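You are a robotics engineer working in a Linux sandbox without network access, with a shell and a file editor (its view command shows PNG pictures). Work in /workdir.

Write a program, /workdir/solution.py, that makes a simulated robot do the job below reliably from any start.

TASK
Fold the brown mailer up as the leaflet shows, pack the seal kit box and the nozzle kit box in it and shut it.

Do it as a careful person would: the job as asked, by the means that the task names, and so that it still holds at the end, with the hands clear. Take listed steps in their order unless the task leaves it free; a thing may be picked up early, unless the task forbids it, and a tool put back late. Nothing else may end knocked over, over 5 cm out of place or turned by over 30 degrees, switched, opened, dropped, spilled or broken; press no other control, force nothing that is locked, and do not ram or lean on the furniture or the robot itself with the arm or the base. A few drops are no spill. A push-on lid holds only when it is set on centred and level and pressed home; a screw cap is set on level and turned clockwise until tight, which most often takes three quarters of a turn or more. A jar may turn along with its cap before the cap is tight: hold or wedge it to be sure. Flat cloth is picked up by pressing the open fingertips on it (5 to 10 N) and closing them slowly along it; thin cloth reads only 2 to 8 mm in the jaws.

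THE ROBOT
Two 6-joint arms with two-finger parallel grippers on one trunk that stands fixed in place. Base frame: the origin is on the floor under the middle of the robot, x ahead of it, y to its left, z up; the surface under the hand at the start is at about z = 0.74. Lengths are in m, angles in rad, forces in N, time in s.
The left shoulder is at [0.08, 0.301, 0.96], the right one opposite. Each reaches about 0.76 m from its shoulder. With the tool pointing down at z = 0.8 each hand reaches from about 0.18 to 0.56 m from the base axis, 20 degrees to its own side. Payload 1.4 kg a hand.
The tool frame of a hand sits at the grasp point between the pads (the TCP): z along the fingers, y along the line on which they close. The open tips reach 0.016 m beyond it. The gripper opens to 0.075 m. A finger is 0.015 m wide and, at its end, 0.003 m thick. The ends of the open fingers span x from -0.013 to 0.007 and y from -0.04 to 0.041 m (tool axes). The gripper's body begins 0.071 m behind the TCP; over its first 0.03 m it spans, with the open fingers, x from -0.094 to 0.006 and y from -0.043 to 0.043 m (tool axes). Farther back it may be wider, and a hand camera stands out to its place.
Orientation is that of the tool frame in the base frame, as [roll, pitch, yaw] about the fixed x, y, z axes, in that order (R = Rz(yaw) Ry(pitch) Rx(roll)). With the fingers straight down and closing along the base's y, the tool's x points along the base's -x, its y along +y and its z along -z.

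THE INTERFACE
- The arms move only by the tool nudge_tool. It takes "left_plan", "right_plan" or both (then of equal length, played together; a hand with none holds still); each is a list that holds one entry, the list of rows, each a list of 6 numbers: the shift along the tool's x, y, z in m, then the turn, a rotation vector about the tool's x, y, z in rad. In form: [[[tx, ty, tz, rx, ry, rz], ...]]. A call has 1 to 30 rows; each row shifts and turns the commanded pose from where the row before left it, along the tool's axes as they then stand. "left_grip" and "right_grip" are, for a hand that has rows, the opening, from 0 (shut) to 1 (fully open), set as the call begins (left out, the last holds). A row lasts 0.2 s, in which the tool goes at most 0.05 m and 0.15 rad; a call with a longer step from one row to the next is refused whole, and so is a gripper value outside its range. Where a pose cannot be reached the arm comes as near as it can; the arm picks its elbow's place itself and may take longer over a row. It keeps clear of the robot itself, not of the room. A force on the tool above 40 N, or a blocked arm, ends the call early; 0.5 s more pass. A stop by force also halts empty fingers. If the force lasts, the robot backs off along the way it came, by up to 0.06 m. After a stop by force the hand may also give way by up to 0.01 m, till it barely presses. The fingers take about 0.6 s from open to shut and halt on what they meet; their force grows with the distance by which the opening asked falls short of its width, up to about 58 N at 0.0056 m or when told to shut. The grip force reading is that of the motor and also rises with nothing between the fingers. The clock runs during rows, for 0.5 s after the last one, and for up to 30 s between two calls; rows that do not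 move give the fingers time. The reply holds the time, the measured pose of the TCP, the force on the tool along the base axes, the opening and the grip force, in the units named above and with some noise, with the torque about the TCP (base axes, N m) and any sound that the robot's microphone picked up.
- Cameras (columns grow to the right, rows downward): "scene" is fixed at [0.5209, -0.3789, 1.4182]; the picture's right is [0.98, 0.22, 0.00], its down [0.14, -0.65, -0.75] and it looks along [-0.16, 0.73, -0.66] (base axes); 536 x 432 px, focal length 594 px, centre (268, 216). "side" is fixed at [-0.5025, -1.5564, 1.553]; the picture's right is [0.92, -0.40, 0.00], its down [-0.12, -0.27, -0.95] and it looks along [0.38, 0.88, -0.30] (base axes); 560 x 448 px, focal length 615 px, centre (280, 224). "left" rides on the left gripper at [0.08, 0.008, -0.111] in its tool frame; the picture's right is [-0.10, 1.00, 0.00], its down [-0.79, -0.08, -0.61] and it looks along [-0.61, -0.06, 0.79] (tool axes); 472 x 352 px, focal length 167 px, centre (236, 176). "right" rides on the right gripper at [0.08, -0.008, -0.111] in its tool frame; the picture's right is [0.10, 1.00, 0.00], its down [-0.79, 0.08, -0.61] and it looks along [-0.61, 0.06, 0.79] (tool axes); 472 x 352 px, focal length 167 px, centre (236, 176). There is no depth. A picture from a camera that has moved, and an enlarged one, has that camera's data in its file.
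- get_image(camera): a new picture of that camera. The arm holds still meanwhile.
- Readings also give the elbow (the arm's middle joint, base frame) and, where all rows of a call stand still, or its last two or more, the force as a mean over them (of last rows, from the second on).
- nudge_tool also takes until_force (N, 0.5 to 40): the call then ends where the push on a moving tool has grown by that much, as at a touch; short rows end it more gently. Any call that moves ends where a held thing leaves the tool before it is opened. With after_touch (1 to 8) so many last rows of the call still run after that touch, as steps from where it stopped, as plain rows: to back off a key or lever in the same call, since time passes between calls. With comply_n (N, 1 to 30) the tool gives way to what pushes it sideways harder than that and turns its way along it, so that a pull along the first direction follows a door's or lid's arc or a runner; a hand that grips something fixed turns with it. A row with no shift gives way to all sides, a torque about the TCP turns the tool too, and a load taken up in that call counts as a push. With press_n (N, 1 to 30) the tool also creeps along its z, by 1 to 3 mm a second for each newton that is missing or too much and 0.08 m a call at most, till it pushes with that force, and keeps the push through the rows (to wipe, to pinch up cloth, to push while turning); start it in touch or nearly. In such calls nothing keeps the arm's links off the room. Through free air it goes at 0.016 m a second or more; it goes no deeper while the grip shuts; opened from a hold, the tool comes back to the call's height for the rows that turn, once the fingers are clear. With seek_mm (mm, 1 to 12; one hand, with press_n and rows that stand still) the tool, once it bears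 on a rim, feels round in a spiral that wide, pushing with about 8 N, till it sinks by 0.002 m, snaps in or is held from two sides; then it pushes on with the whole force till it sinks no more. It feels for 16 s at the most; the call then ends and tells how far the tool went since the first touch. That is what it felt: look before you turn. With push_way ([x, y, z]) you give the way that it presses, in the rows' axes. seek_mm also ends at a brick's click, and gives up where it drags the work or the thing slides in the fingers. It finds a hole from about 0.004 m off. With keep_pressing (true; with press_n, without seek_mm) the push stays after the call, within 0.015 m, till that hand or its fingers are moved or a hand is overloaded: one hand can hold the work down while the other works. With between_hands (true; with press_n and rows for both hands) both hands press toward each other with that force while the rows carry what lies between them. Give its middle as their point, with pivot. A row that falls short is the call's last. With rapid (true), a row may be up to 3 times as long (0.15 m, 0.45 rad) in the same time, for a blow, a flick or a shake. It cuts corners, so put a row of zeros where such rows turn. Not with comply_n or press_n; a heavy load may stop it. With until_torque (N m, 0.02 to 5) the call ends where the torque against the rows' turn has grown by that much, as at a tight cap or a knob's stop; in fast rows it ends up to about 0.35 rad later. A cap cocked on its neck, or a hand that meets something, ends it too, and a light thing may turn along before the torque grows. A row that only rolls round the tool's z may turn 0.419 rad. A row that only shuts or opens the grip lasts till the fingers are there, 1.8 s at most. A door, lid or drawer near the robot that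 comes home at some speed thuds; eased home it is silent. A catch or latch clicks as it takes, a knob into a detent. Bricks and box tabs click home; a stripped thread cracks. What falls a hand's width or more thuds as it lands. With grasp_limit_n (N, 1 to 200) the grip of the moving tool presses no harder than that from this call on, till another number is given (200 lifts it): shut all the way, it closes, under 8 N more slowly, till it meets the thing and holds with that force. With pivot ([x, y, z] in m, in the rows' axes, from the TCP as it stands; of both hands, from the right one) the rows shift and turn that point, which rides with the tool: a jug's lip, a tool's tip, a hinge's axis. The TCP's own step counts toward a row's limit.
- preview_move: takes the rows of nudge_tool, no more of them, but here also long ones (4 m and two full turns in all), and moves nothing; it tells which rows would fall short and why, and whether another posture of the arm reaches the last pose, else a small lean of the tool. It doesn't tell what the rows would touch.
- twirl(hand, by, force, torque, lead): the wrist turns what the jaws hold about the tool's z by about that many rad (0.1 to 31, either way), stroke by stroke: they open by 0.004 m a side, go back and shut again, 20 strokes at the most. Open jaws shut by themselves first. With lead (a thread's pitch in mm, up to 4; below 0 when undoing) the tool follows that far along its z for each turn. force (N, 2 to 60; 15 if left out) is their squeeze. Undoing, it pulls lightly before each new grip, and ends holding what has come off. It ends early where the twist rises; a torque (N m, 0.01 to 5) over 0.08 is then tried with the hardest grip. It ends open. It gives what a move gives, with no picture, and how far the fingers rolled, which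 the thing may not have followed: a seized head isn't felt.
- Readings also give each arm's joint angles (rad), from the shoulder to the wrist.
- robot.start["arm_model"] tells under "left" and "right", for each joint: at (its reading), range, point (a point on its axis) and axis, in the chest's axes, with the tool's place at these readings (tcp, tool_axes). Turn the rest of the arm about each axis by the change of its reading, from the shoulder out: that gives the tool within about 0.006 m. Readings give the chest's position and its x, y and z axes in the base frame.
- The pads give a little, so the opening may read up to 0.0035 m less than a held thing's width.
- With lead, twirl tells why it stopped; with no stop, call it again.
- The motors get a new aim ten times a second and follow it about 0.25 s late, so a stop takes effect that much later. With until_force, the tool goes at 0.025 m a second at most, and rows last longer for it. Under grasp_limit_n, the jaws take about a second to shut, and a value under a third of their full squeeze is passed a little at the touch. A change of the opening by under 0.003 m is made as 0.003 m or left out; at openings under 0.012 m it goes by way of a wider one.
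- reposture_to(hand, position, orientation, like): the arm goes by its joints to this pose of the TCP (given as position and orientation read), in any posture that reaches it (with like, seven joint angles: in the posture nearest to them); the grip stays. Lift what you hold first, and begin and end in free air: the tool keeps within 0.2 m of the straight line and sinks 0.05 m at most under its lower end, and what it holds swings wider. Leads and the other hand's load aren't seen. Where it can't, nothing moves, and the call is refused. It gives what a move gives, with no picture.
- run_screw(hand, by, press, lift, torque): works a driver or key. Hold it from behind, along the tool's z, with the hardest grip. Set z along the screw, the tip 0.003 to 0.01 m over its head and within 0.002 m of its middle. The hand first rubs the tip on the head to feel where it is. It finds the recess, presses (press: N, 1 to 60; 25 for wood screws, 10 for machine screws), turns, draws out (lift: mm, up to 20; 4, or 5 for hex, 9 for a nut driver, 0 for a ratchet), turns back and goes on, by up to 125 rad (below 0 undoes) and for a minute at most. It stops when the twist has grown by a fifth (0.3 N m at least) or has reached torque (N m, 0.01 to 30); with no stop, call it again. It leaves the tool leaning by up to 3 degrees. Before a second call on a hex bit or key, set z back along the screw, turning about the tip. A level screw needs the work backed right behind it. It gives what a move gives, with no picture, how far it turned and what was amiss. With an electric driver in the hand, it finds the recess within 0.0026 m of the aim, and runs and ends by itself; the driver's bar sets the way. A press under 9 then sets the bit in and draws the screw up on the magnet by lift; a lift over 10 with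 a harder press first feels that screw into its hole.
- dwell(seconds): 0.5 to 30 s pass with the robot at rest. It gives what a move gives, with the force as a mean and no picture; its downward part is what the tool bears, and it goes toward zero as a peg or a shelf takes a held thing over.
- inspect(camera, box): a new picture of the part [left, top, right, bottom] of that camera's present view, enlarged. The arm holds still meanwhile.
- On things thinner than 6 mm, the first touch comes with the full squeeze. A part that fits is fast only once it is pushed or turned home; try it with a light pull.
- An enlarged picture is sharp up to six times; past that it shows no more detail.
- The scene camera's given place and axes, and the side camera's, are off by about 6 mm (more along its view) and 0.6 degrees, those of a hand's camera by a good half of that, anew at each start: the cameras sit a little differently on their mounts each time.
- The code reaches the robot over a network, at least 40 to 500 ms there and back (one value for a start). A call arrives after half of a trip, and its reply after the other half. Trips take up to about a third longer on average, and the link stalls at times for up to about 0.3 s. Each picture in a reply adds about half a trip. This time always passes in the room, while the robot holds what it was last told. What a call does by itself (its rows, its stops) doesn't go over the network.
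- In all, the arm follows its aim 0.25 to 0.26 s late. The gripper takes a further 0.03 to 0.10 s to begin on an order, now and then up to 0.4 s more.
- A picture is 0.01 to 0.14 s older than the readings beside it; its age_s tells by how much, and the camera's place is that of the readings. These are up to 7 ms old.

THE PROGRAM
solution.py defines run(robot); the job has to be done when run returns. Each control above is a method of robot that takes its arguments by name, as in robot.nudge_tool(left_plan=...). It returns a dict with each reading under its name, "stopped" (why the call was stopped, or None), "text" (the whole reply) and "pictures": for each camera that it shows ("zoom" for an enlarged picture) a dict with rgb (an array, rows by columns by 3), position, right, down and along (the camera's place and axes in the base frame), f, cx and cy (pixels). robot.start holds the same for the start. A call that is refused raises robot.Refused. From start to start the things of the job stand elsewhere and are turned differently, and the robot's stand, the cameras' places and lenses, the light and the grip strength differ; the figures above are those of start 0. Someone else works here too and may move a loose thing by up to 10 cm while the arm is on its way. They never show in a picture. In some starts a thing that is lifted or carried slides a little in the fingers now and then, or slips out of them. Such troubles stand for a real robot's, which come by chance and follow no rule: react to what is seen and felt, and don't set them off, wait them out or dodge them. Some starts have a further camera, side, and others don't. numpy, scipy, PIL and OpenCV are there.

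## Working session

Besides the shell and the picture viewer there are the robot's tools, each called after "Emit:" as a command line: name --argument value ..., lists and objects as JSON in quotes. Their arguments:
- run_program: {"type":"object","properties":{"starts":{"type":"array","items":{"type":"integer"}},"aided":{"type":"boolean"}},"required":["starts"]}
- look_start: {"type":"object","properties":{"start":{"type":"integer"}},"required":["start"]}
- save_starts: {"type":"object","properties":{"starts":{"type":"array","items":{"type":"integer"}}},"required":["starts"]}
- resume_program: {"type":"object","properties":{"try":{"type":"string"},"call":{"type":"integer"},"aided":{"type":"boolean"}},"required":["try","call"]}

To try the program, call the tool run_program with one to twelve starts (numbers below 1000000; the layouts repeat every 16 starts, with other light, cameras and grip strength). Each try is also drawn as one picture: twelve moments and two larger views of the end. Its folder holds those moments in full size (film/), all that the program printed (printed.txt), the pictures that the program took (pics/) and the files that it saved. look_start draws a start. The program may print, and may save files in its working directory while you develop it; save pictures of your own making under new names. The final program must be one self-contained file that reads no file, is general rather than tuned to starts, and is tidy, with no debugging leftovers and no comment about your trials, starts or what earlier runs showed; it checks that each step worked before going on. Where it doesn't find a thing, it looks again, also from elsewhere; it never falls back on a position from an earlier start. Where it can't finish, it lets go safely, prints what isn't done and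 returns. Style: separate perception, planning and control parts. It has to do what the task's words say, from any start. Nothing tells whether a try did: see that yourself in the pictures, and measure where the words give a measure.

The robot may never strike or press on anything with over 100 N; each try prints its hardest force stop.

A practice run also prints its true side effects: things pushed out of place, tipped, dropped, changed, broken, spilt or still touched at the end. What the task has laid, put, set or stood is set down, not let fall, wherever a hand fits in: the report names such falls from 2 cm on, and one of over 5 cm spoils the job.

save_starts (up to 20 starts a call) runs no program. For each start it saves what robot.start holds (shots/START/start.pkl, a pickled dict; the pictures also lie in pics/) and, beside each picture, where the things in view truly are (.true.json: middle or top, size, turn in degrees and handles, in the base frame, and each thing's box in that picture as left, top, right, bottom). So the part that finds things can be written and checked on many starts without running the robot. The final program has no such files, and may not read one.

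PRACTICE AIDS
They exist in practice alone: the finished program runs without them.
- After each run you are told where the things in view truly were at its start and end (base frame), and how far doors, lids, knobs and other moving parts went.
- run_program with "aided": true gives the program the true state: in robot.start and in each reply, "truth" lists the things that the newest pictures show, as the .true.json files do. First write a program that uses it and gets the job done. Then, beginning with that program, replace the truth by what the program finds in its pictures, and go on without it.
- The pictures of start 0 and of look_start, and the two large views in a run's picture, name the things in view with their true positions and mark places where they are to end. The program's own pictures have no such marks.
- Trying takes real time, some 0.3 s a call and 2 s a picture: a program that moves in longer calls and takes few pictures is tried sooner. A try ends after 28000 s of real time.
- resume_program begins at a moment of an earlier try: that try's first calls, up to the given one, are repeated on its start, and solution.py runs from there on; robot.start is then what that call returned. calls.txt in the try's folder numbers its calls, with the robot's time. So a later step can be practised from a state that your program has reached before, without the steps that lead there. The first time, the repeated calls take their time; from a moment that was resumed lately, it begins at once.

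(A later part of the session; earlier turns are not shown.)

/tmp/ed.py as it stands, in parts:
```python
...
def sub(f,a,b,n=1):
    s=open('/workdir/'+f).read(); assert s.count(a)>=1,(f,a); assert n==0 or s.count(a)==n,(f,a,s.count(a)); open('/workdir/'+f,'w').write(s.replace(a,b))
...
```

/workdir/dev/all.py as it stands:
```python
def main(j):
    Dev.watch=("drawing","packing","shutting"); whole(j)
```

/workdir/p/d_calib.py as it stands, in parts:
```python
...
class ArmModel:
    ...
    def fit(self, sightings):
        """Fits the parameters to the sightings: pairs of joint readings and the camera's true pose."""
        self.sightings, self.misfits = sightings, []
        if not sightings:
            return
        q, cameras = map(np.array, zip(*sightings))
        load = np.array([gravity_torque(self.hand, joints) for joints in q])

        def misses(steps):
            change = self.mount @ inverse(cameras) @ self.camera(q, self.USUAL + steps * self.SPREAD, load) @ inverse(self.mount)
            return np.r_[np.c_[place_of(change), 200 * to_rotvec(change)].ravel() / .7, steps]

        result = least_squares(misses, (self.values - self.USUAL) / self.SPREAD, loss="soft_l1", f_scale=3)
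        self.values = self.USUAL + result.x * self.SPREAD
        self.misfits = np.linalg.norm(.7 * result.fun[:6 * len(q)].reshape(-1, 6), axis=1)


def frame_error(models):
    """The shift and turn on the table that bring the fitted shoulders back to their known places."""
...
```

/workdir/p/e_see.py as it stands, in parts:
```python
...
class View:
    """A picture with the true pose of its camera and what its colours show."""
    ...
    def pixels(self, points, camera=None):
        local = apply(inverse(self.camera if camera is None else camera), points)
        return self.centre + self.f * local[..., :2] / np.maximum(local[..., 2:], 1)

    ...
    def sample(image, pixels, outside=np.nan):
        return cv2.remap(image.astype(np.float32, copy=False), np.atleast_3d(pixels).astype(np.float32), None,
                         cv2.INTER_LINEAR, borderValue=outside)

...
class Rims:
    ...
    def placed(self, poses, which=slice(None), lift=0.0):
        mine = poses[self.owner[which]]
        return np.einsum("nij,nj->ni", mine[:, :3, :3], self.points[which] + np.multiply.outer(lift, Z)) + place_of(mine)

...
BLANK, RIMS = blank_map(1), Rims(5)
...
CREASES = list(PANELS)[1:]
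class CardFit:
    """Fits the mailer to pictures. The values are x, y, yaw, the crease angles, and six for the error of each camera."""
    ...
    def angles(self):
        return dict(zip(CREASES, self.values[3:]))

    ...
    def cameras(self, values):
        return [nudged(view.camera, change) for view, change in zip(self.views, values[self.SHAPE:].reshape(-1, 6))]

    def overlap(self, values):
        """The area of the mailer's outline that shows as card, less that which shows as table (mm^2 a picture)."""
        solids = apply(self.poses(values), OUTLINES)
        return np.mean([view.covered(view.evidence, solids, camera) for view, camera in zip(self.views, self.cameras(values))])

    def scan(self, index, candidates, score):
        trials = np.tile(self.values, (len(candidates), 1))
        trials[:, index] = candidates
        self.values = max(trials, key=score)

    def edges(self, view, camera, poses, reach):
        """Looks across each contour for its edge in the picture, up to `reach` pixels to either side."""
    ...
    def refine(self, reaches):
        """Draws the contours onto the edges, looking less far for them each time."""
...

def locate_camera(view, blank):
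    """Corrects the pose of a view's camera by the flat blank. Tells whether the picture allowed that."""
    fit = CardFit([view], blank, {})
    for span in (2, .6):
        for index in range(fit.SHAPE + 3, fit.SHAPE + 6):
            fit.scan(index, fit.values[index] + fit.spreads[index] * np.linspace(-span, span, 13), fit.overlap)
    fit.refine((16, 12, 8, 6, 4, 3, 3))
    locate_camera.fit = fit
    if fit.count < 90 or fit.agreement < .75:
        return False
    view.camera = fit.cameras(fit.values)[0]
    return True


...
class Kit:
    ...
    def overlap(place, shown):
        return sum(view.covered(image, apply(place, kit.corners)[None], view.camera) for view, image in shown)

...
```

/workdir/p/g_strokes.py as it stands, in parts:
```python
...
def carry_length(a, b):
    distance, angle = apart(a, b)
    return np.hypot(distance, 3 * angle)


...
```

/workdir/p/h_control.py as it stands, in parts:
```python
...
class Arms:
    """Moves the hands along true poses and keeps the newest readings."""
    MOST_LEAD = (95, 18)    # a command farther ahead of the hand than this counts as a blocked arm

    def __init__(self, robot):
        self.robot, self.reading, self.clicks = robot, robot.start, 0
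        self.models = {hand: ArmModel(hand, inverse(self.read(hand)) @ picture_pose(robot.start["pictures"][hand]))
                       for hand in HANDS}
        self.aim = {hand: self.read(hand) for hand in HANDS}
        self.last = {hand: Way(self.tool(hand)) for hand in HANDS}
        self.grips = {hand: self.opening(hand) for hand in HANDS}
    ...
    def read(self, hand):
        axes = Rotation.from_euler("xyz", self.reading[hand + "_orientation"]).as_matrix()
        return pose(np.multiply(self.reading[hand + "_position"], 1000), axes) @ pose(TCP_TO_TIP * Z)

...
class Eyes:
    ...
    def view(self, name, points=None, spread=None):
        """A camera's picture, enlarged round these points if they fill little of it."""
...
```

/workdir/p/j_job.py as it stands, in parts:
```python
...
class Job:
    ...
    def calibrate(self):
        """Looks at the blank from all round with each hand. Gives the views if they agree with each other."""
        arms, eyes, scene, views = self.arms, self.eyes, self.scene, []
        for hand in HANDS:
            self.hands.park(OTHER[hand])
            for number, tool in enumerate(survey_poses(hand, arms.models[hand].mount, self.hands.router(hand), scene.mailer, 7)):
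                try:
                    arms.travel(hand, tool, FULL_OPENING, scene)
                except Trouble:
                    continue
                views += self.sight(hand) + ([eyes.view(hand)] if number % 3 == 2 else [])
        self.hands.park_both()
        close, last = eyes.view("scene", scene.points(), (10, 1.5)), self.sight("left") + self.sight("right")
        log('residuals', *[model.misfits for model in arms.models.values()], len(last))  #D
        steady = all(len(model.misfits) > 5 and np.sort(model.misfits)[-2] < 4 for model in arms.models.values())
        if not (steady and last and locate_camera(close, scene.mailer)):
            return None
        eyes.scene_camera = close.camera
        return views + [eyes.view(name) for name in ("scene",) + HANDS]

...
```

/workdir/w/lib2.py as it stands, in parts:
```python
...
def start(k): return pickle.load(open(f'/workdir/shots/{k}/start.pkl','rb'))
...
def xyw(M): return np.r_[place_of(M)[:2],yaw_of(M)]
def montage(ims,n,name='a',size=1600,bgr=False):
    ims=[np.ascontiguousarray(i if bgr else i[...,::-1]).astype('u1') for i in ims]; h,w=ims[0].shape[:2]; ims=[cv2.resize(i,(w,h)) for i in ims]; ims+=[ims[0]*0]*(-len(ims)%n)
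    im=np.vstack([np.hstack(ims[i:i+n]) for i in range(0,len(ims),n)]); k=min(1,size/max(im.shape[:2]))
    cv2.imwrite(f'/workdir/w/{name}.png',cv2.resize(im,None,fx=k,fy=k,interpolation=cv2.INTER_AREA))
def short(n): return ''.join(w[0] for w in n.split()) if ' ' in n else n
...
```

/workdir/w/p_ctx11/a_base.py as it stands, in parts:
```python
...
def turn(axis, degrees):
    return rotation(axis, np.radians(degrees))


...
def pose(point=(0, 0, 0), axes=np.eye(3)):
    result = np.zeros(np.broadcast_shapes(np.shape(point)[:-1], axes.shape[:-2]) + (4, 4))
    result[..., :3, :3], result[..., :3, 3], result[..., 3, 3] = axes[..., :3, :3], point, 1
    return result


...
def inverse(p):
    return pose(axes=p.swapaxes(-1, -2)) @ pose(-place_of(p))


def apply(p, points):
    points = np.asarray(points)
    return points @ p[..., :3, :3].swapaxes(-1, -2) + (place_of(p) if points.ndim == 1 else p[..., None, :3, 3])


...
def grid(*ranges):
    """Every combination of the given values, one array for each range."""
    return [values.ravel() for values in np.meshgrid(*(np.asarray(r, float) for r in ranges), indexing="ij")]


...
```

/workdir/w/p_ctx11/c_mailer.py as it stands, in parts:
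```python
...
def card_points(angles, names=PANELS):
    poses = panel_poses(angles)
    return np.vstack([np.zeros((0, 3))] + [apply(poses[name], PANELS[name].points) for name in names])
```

View /workdir/w/a.png

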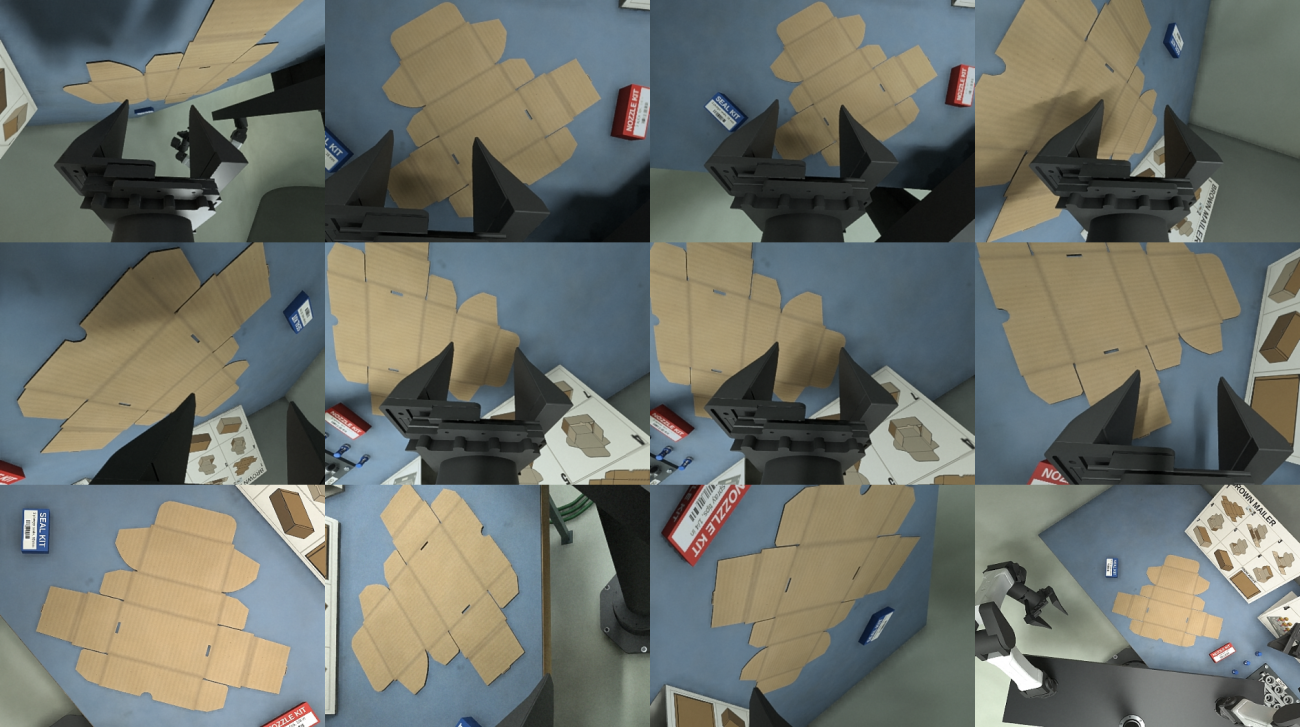

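```bash
cd /workdir; cat > /tmp/e1.py <<'E'
exec(open('/workdir/w/ed.py').read())
sub('p/d_calib.py','''reshape(-1, 6), axis=1)
''','''reshape(-1, 6), axis=1)
        if len(q) > 4 and self.misfits.max() > 7:
            self.fit([sighting for sighting, misfit in zip(sightings, self.misfits) if misfit < self.misfits.max()])
''')
sub('p/j_job.py','all(len(model.misfits) > 5 and np.sort(model.misfits)[-2] < 4 for','all(len(model.misfits) > 5 and np.median(model.misfits) < 2.5 for')
sub('p/h_control.py','(95, 18)','(90, 17)')
f='p/e_see.py'
sub(f,'''    def scan(self, index''','''    def likeness(self, values):
        """The overlap, with credit for the contours that run over other card where the pictures have an edge."""
        poses = self.poses(values)
        all_edges = [self.edges(view, camera, poses, 2) for view, camera in zip(self.views, self.cameras(values))]
        return self.overlap(values) + 14 * np.mean([(edges.found - .35)[edges.on_card & edges.shown].sum() for edges in all_edges])

    def scan(self, index''')
sub(f,'''def locate_camera(''','''def fit_mailer(views, guesses, loose):
    """Fits the mailer, starting from the best of some guesses at its place and shape; the first is the likeliest.

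    The creases named in `loose` may have any angle.
    """
    spreads = {name: 25 if name in loose else 6 if name in ("front", "back") else 3 for name in CREASES}
    starts = [CardFit(views, mailer, angles, (20, 5), spreads) for mailer, angles in guesses]
    fit, shapes = max(starts, key=lambda fit: fit.overlap(fit.values) + 300 * (fit is starts[0])), slice(3, CardFit.SHAPE)

    def likely(values):
        return fit.likeness(values) - 60 * np.minimum(np.abs(values - starts[0].expected)[shapes] / 25, 2).sum()

    for span in (1, .35):
        for index, most in zip((0, 1, 2, 0, 1), (24, 24, 6, 12, 12)):
            fit.scan(index, fit.values[index] + most * span * np.linspace(-1, 1, 9), fit.overlap)
        if span == 1:
            fit.scan(shapes, np.unique([start.expected[shapes] for start in starts], axis=0), likely)
        for name in loose:
            index = 3 + CREASES.index(name)
            fit.scan(index, np.r_[fit.values[index], np.arange(-10, 131, 7) if span == 1 else fit.values[index] + np.arange(-9, 10, 3)], likely)
    fit.expected = fit.values.copy()
    return fit.refine((10, 7, 5, 4, 3, 3))


def search_mailer(views, angles, near):
    """Places at which the mailer in this shape best covers the card's colour in the pictures."""
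    x, y, yaw = grid(range(-150, 151, 12), range(-150, 151, 12), range(-60, 61, 8))
    places, points = near @ pose(np.c_[x, y, 0 * x], turn(Z, yaw)), card_points(angles)
    points = points[np.unique(np.floor(points / 30), axis=0, return_index=True)[1]]
    scores = sum(view.sample(cv2.GaussianBlur(view.evidence, (0, 0), view.f / 150), view.pixels(apply(places, points)), 0).sum(1) for view in views)
    for _ in range(3):
        yield places[scores.argmax()]
        scores[carry_length(places[scores.argmax()], places) < 50] = -np.inf


def locate_camera(''')
E
python3 /tmp/e1.py; cat >> w/lib2.py <<'E'
def load_look(f):
    d=pickle.load(open(f,'rb')); V=[]
    for p,cam,spread,name in d['views']:
        p={**p,'rgb':cv2.imdecode(p['rgb'],1)}; v=View(p,cam,spread[::3]); v.rgb,v.name=p['rgb'],name; V.append(v)
    return V,d
def overlay(fit):
    ims=[]; k=0
    for v,e in zip(fit.views,fit.all_edges):
        im=v.rgb.copy(); met=fit.met[k:k+len(e.which)]; k+=len(e.which)
        px=v.pixels(RIMS.placed(fit.poses(fit.values),e.which,e.lift),fit.cameras(fit.values)[len(ims)])
        for u,m,oc,s in zip(px,met,e.on_card,e.shown):
            if np.abs(u).max()<2000: cv2.circle(im,tuple(np.rint(u*8).astype(int)),8,((0,255,255) if oc else (0,255,0)) if m else ((255,0,255) if oc else (255,0,0)) if s else (90,90,90),-1,shift=3)
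        ims.append(im)
    return ims
def ang(a,ref={},tol=2.5): return ' '.join(f'{short(k)}={v:.0f}' for k,v in a.items() if k!='place' and abs(v-ref.get(k,0))>tol)
E
cat > w/t_see.py <<'E'
exec(open('/workdir/w/lib2.py').read())
ims=[]
for f in sys.argv[1:]:
    V,d=load_look(f); out={**d['before'],**d['outcome']}; t=time.time()
    G=[(d['mailer'],out),(d['mailer'],d['before'])][::1 if d['made'] else -1]
    loose=[n for n in CREASES if abs(out[n]-d['before'][n])>10]
    fit=fit_mailer(V,G,loose); tm,ta=d['true']; seen=d.get('seen',())
    print(f[9:-4],d['step'][:22],f'agr {fit.agreement:.2f}',fit.count,xyw(inverse(tm)@fit.mailer).round(1),ang(fit.angles),'| err',ang({n:fit.angles[n]-ta[n] for n in seen}),f'{time.time()-t:.1f}s')
    ims+=overlay(fit)
montage(ims[:12],3,size=1500)
E
python3 w/t_see.py runs/070_start{24,16}/look0[0-4].pkl runs/070_start20/look0[0-3].pkl; ls /tmp/dry_*/log.txt; tail -qn2 /tmp/dry_*/log.txt | cut -c1-150
```

```text
start24/look00 raising the front flap agr 0.98 921 [-0.   0.1  0.1] front=83 | err  1.9s
start24/look01 moving the mailer agr 0.99 948 [0.1 0.8 0.5] front=82 | err  0.7s
start24/look02 raising the tuck flap agr 0.99 951 [0.4 0.4 0.2] front=82 tuck=13 | err  2.0s
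start24/look03 raising the tuck flap agr 0.99 942 [ 0.4 -0.1  0.1] front=82 tuck=84 | err  1.1s
start24/look04 raising the back wall agr 0.97 952 [0.1 1.  0.5] front=82 back=82 lid=6 | err  1.4s
start16/look00 raising the front flap agr 0.98 875 [-0.1 -0.3  0.3] front=80 | err  2.1s
start16/look01 moving the mailer agr 0.99 901 [-0.3  0.2 -0.3] front=80 | err  1.5s
start16/look02 raising the tuck flap agr 0.98 888 [-0.   0.2  0. ] front=81 tuck=11 | err  1.7s
start16/look03 raising the tuck flap agr 0.97 895 [ 0.  -0.2  0. ] front=80 tuck=82 | err  2.0s
start16/look04 raising the back wall agr 0.98 875 [0.7 0.4 0.3] front=80 back=83 lid=3 | err  1.4s
start20/look00 raising the front flap agr 0.99 875 [-0.6 -0.3  0.1] front=12 | err  1.0s
start20/look01 raising the front flap agr 0.98 907 [-0.3  0.3 -0.6] front=84 | err  1.8s
start20/look02 raising the tuck flap agr 0.98 886 [ 0.1 -0.3  0.1] front=84 tuck=14 | err  1.8s
start20/look03 raising the tuck flap agr 0.07 62 [-24.5  64.5 -35.5] front=78 tuck=129 | err  1.5s
/tmp/dry_069_start18/log.txt
/tmp/dry_069_start21/log.txt
/tmp/dry_069_start26/log.txt
/tmp/dry_069_start27/log.txt
/tmp/dry_069_start28/log.txt
/tmp/dry_069_start29/log.txt
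/tmp/dry_069_start30/log.txt
/tmp/dry_069_start31/log.txt
FINISHED
calls 533 took 204.87
FINISHED
calls 520 took 171.74
STEP creasing the back wall right 1.3 {'spot': array([ 60., 104.]), 'follow': 0.2}
   saved 05 call 147
FINISHED
calls 493 took 120.07
STEP raising the tuck flap right 0.1 {'spot': 35.0, 'flip': 1.0, 'pitch': 0.0, 'lean': 51.0}
   saved 02 call 107
FINISHED
calls 499 took 146.66
FINISHED
calls 494 took 188.63
FINISHED
calls 500 took 186.01
```

View /workdir/w/a.png

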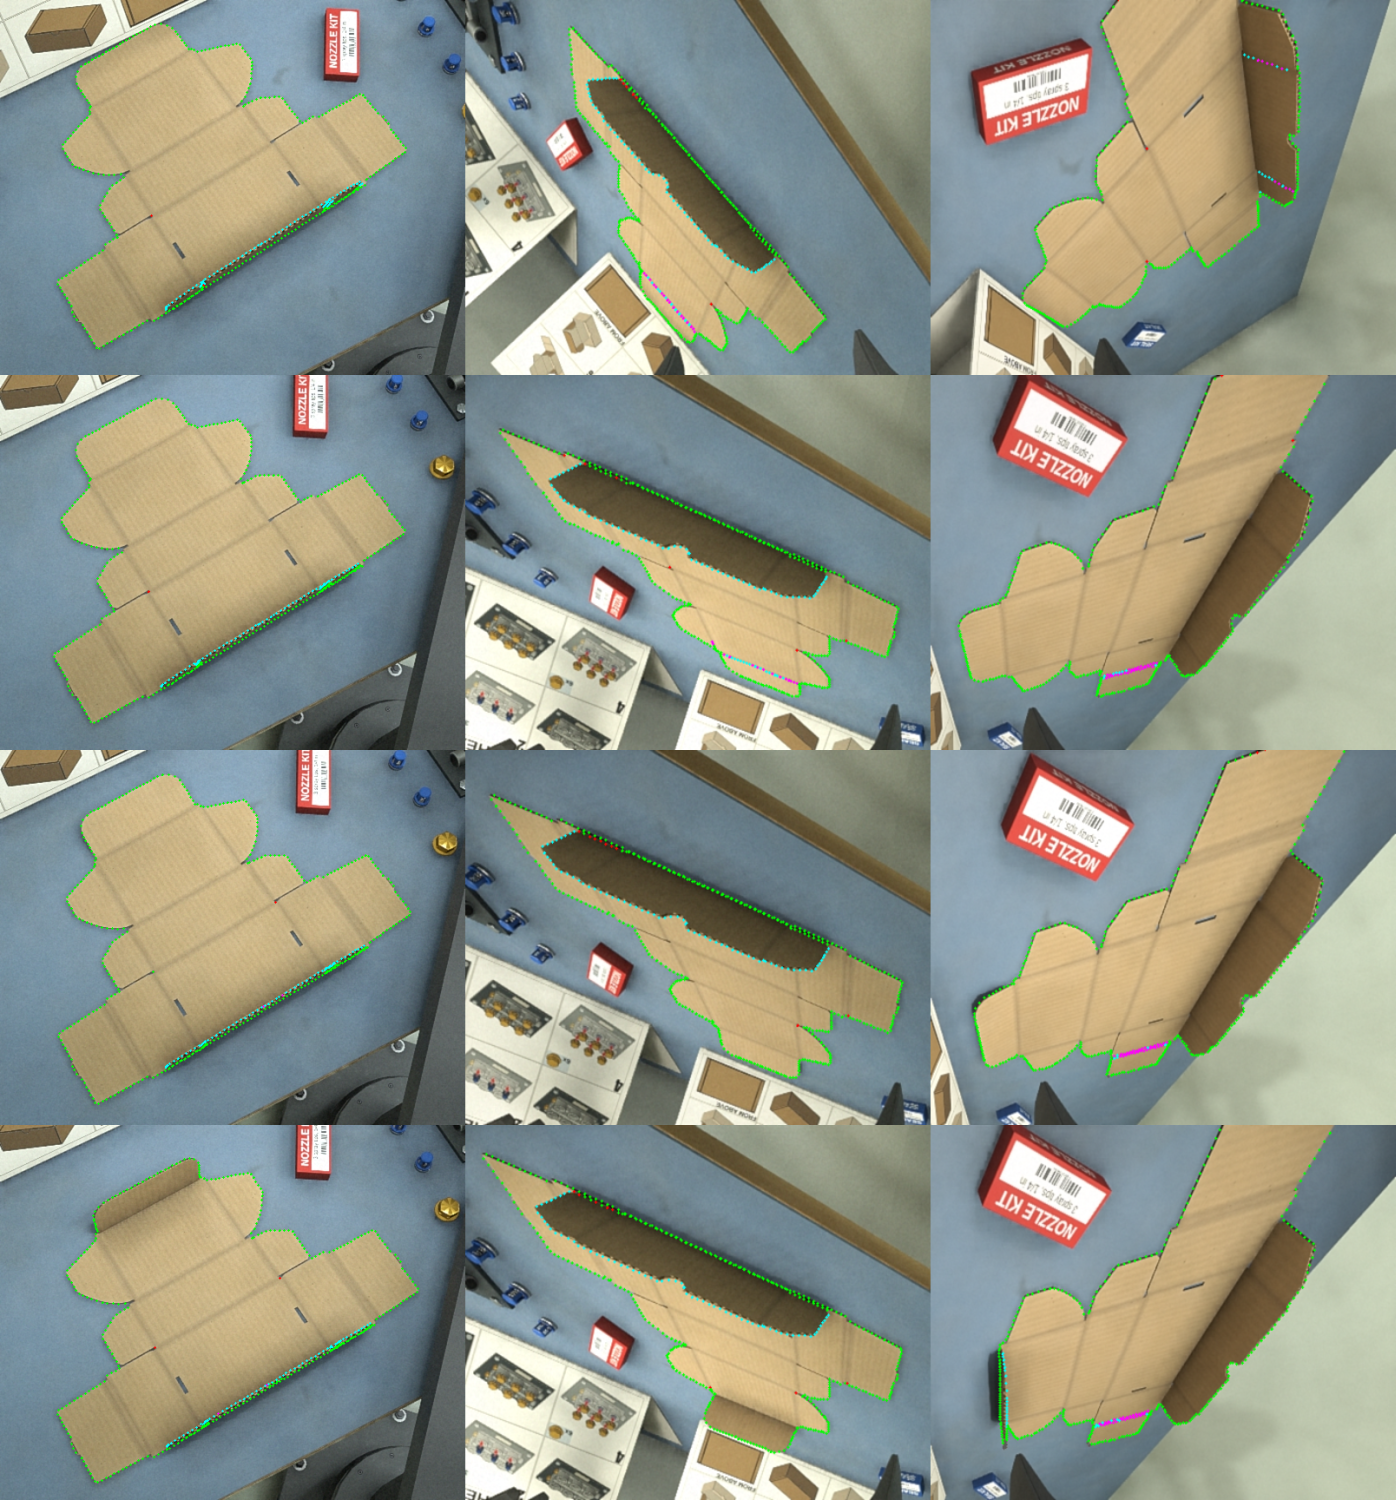

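```bash
cd /workdir; wc -l p/*.py dev/harness.py dev/all.py; cat p/j_job.py; tail -n 3 /tmp/dry_*/log.txt | cut -c1-200 | tail -40
```

```text
   175 p/a_base.py
   122 p/b_arm.py
    92 p/c_mailer.py
    64 p/d_calib.py
   373 p/e_see.py
   431 p/f_plan.py
   678 p/g_strokes.py
   186 p/h_control.py
   263 p/i_hands.py
   165 p/j_job.py
   140 dev/harness.py
     2 dev/all.py
  2691 total
# ======================================================================================
# The job
# ======================================================================================

def stages(kits):
    """The steps in their order, in groups that can be made without moving the mailer."""
    seal, nozzle = kits
    ears = [Ear(name + " ear") for name in ("left back", "right back", "right front", "left front")]
    return [[Roll("front", WALL_HEIGHT, (-60, -40, 40, 60))],
            [Roll("tuck", TUCK_END - TUCK_Y, (-35, 0, 35)), Hoist(), Crease("front"), Crease("back")],
            ears + [Rock("left"), Rock("right"), Stand(), Wrap("left"), Seat("left"), Wrap("right"), Seat("right")],
            [Drag(seal)], [Pack(seal, 0)], [Drag(nozzle)], [Pack(nozzle, seal.size[2])],
            [Wing("left wing"), Wing("right wing")], [Tuck()]]


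class Job:
    ATTEMPTS = 6

    def __init__(self, robot):
        self.arms = Arms(robot)
        self.eyes, self.kits = Eyes(self.arms), kit_boxes()
        self.scene = Scene(None, dict.fromkeys(CREASES, 0.0), None)
        self.hands = Hands(self.arms, self.eyes, self.scene)

    def sight(self, hand):
        """Looks at the flat blank to learn where a hand truly is. Gives the view, if it served."""
        model = self.arms.models[hand]
        view = self.eyes.view(hand, self.scene.points(), (15, 4) if len(model.sightings) < 3 else (8, 1.5))
        if not locate_camera(view, self.scene.mailer):
            log('  sight', hand, 'failed', locate_camera.fit.count, locate_camera.fit.agreement)  #D
            return []
        self.arms.calibrate(hand, model.sightings + [(self.arms.joints(hand), view.camera)])
        return [view]

    def find_blank(self):
        """Finds the flat blank from where the cameras are, and makes a first, wary map of the table."""
        arms, eyes, scene = self.arms, self.eyes, self.scene
        views = {name: eyes.view(name, None, (15, 4) if name in HANDS else (10, 1.5)) for name in ("scene",) + HANDS}
        blank, score = find_blank([views["scene"]])
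        if score < .6:
            blank, score = find_blank(views.values())
        located = [name for name, view in views.items() if locate_camera(view, blank)]
        eyes.scene_camera = views["scene"].camera
        for hand in HANDS:
            arms.calibrate(hand, [(arms.joints(hand), views[hand].camera)] if hand in located else [])
        rough = Ground.around(*bare_table(views.values(), blank, [], Ground.CELL))
        under_arms = np.any([Ground.within(np.vstack(arms.points(hand)), 40) for hand in HANDS], 0)
        scene.mailer, scene.bare = blank, Ground(np.clip(rough.heights, 35, np.where(under_arms, 110, 300)), rough.table)
        log('blank', xyw(blank), score, located)  #D
        return bool(located)

    def calibrate(self):
        """Looks at the blank from all round with each hand. Gives the views if they agree with each other."""
        arms, eyes, scene, views = self.arms, self.eyes, self.scene, []
        for hand in HANDS:
            self.hands.park(OTHER[hand])
            for number, tool in enumerate(survey_poses(hand, arms.models[hand].mount, self.hands.router(hand), scene.mailer, 7)):
                try:
                    arms.travel(hand, tool, FULL_OPENING, scene)
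                except Trouble:
                    continue
                views += self.sight(hand) + ([eyes.view(hand)] if number % 3 == 2 else [])
        self.hands.park_both()
        close, last = eyes.view("scene", scene.points(), (10, 1.5)), self.sight("left") + self.sight("right")
        log('residuals', *[model.misfits for model in arms.models.values()], len(last))  #D
        steady = all(len(model.misfits) > 5 and np.median(model.misfits) < 2.5 for model in arms.models.values())
        if not (steady and last and locate_camera(close, scene.mailer)):
            return None
        eyes.scene_camera = close.camera
        return views + [eyes.view(name) for name in ("scene",) + HANDS]

    def survey(self):
        """Finds the flat blank, calibrates the cameras and the arms on it, finds the kit boxes and maps the table."""
        arms, eyes, scene = self.arms, self.eyes, self.scene
        for _ in range(4):
            views = self.find_blank() and self.calibrate()
            if views:
                break
            self.hands.park_both()
        else:
            raise Trouble("the flat mailer is not in sight")
        change = frame_error(arms.models)
        eyes.scene_camera, scene.mailer = change @ eyes.scene_camera, change @ scene.mailer
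        for view in views:
            view.camera = change @ view.camera
        for hand, model in arms.models.items():
            arms.calibrate(hand, [(q, change @ camera) for q, camera in model.sightings])
        for kit in self.kits:
            self.find(kit, views)
        scene.bare, scene.kits = Ground.around(*bare_table(views, scene.mailer, self.kits, Ground.CELL)), list(self.kits)

    def spot(self, kit, place):
        """Looks closely for a kit box near this pose. Tells whether it is there."""
        points = apply(place, kit.corners * 1.4)
        found = fit_kit(kit, [self.eyes.view(name, points) for name in self.eyes.facing(points)], place)
        kit.place = kit.place if found is None else found
        return found is not None

    def find(self, kit, views):
        if not any(self.spot(kit, place) for place in kit_candidates(kit, views)):
            raise Trouble(f"the {kit.name} is not in sight")

    def look(self, step, made):
        """Finds how the mailer lies and how far its creases are bent."""
        self.hands.park_both()
        self.see(step, made)

    def check(self, hand):
        pass

    def attempt(self, step, choice):
        """Makes a step and looks at what came of it. Tells whether it went as planned."""
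        log('STEP', step.name, choice.hand, f'{choice.cost:.1f}', {k: np.round(v, 1) for k, v in choice.notes.items() if np.ndim(v) < 2})  #D
        try:
            self.hands.make(step, choice, self.check)
            made = True
        except Trouble as trouble:
            print(f"{step.name}: {trouble}")
            log('TROUBLE', trouble); self.hands.note('trouble')  #D
            self.hands.let_go()
            made = False
        self.look(step, made)
        return made

    def move_mailer(self, goal):
        """Slides the mailer to a place, with a new grip as often as it takes."""
        scene = self.scene
        if goal is not scene.mailer: log('MOVE', xyw(scene.mailer), xyw(goal))  #D
        for _ in range(8):
            way = find_slide(scene, goal) if carry_length(scene.mailer, goal) > 14 else None
            if way is None:
                return
            leads = ((Lead if has_handle(scene) else Shove)(inverse(scene.mailer) @ way[:count], angles=dict(scene.angles)) for count in (15, 12, 9, 6, 4))
            lead, choice = next(((lead, choice) for lead in leads if (choice := lead.choose(scene)) and choice.cost < 4), (None, None))
            if not lead:
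                raise Trouble("no arm can move the mailer")
            self.attempt(lead, choice)

    def make_room(self, steps, stay):
        """Moves the mailer to where as many as possible of these steps can be made."""
        steps = in_turn(steps, dict(self.scene.angles))
        for count in sorted({len(steps), (len(steps) + 1) // 2, 1}, reverse=True):
            place = find_place(steps[:count], self.scene, stay)
            if place is not None:
                return self.move_mailer(place)
        raise Trouble("there is no room for it")

    def work(self, stage):
        scene, placed = self.scene, False
        for number, step in enumerate(stage):
            made = step.SHOWS
            for attempt in itertools.count():
                if made and step.done(scene):
                    break
                if attempt == self.ATTEMPTS:
                    raise Trouble(f"{step.name} did not work")
                choice = placed and (step := replace(step, angles=dict(scene.angles))).choose(scene)
                if not choice:
                    self.make_room(stage[number:], stay=not placed)
                    choice, placed = (step := replace(step, angles=dict(scene.angles))).choose(scene), True
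                if choice:
                    made = self.attempt(step, choice) or step.SHOWS
            self.passed(step)  #D


==> /tmp/dry_069_start18/log.txt <==
   saved 23 call 533
FINISHED
calls 533 took 204.87

==> /tmp/dry_069_start21/log.txt <==
   saved 23 call 520
FINISHED
calls 520 took 171.74

==> /tmp/dry_069_start26/log.txt <==
   saved 15 call 349
STEP locking the right side wall right 0.1 {'at': array([2.6, 2.3, 0. ])}
   saved 16 call 356

==> /tmp/dry_069_start27/log.txt <==
   saved 23 call 493
FINISHED
calls 493 took 120.07

==> /tmp/dry_069_start28/log.txt <==
   saved 06 call 189
STEP folding the right back ear right 2.3 {'spot': array([122.,  70.]), 'follow': 0.2}
   saved 07 call 203

==> /tmp/dry_069_start29/log.txt <==
   saved 23 call 499
FINISHED
calls 499 took 146.66

==> /tmp/dry_069_start30/log.txt <==
   saved 23 call 494
FINISHED
calls 494 took 188.63

==> /tmp/dry_069_start31/log.txt <==
   saved 23 call 500
FINISHED
calls 500 took 186.01
```

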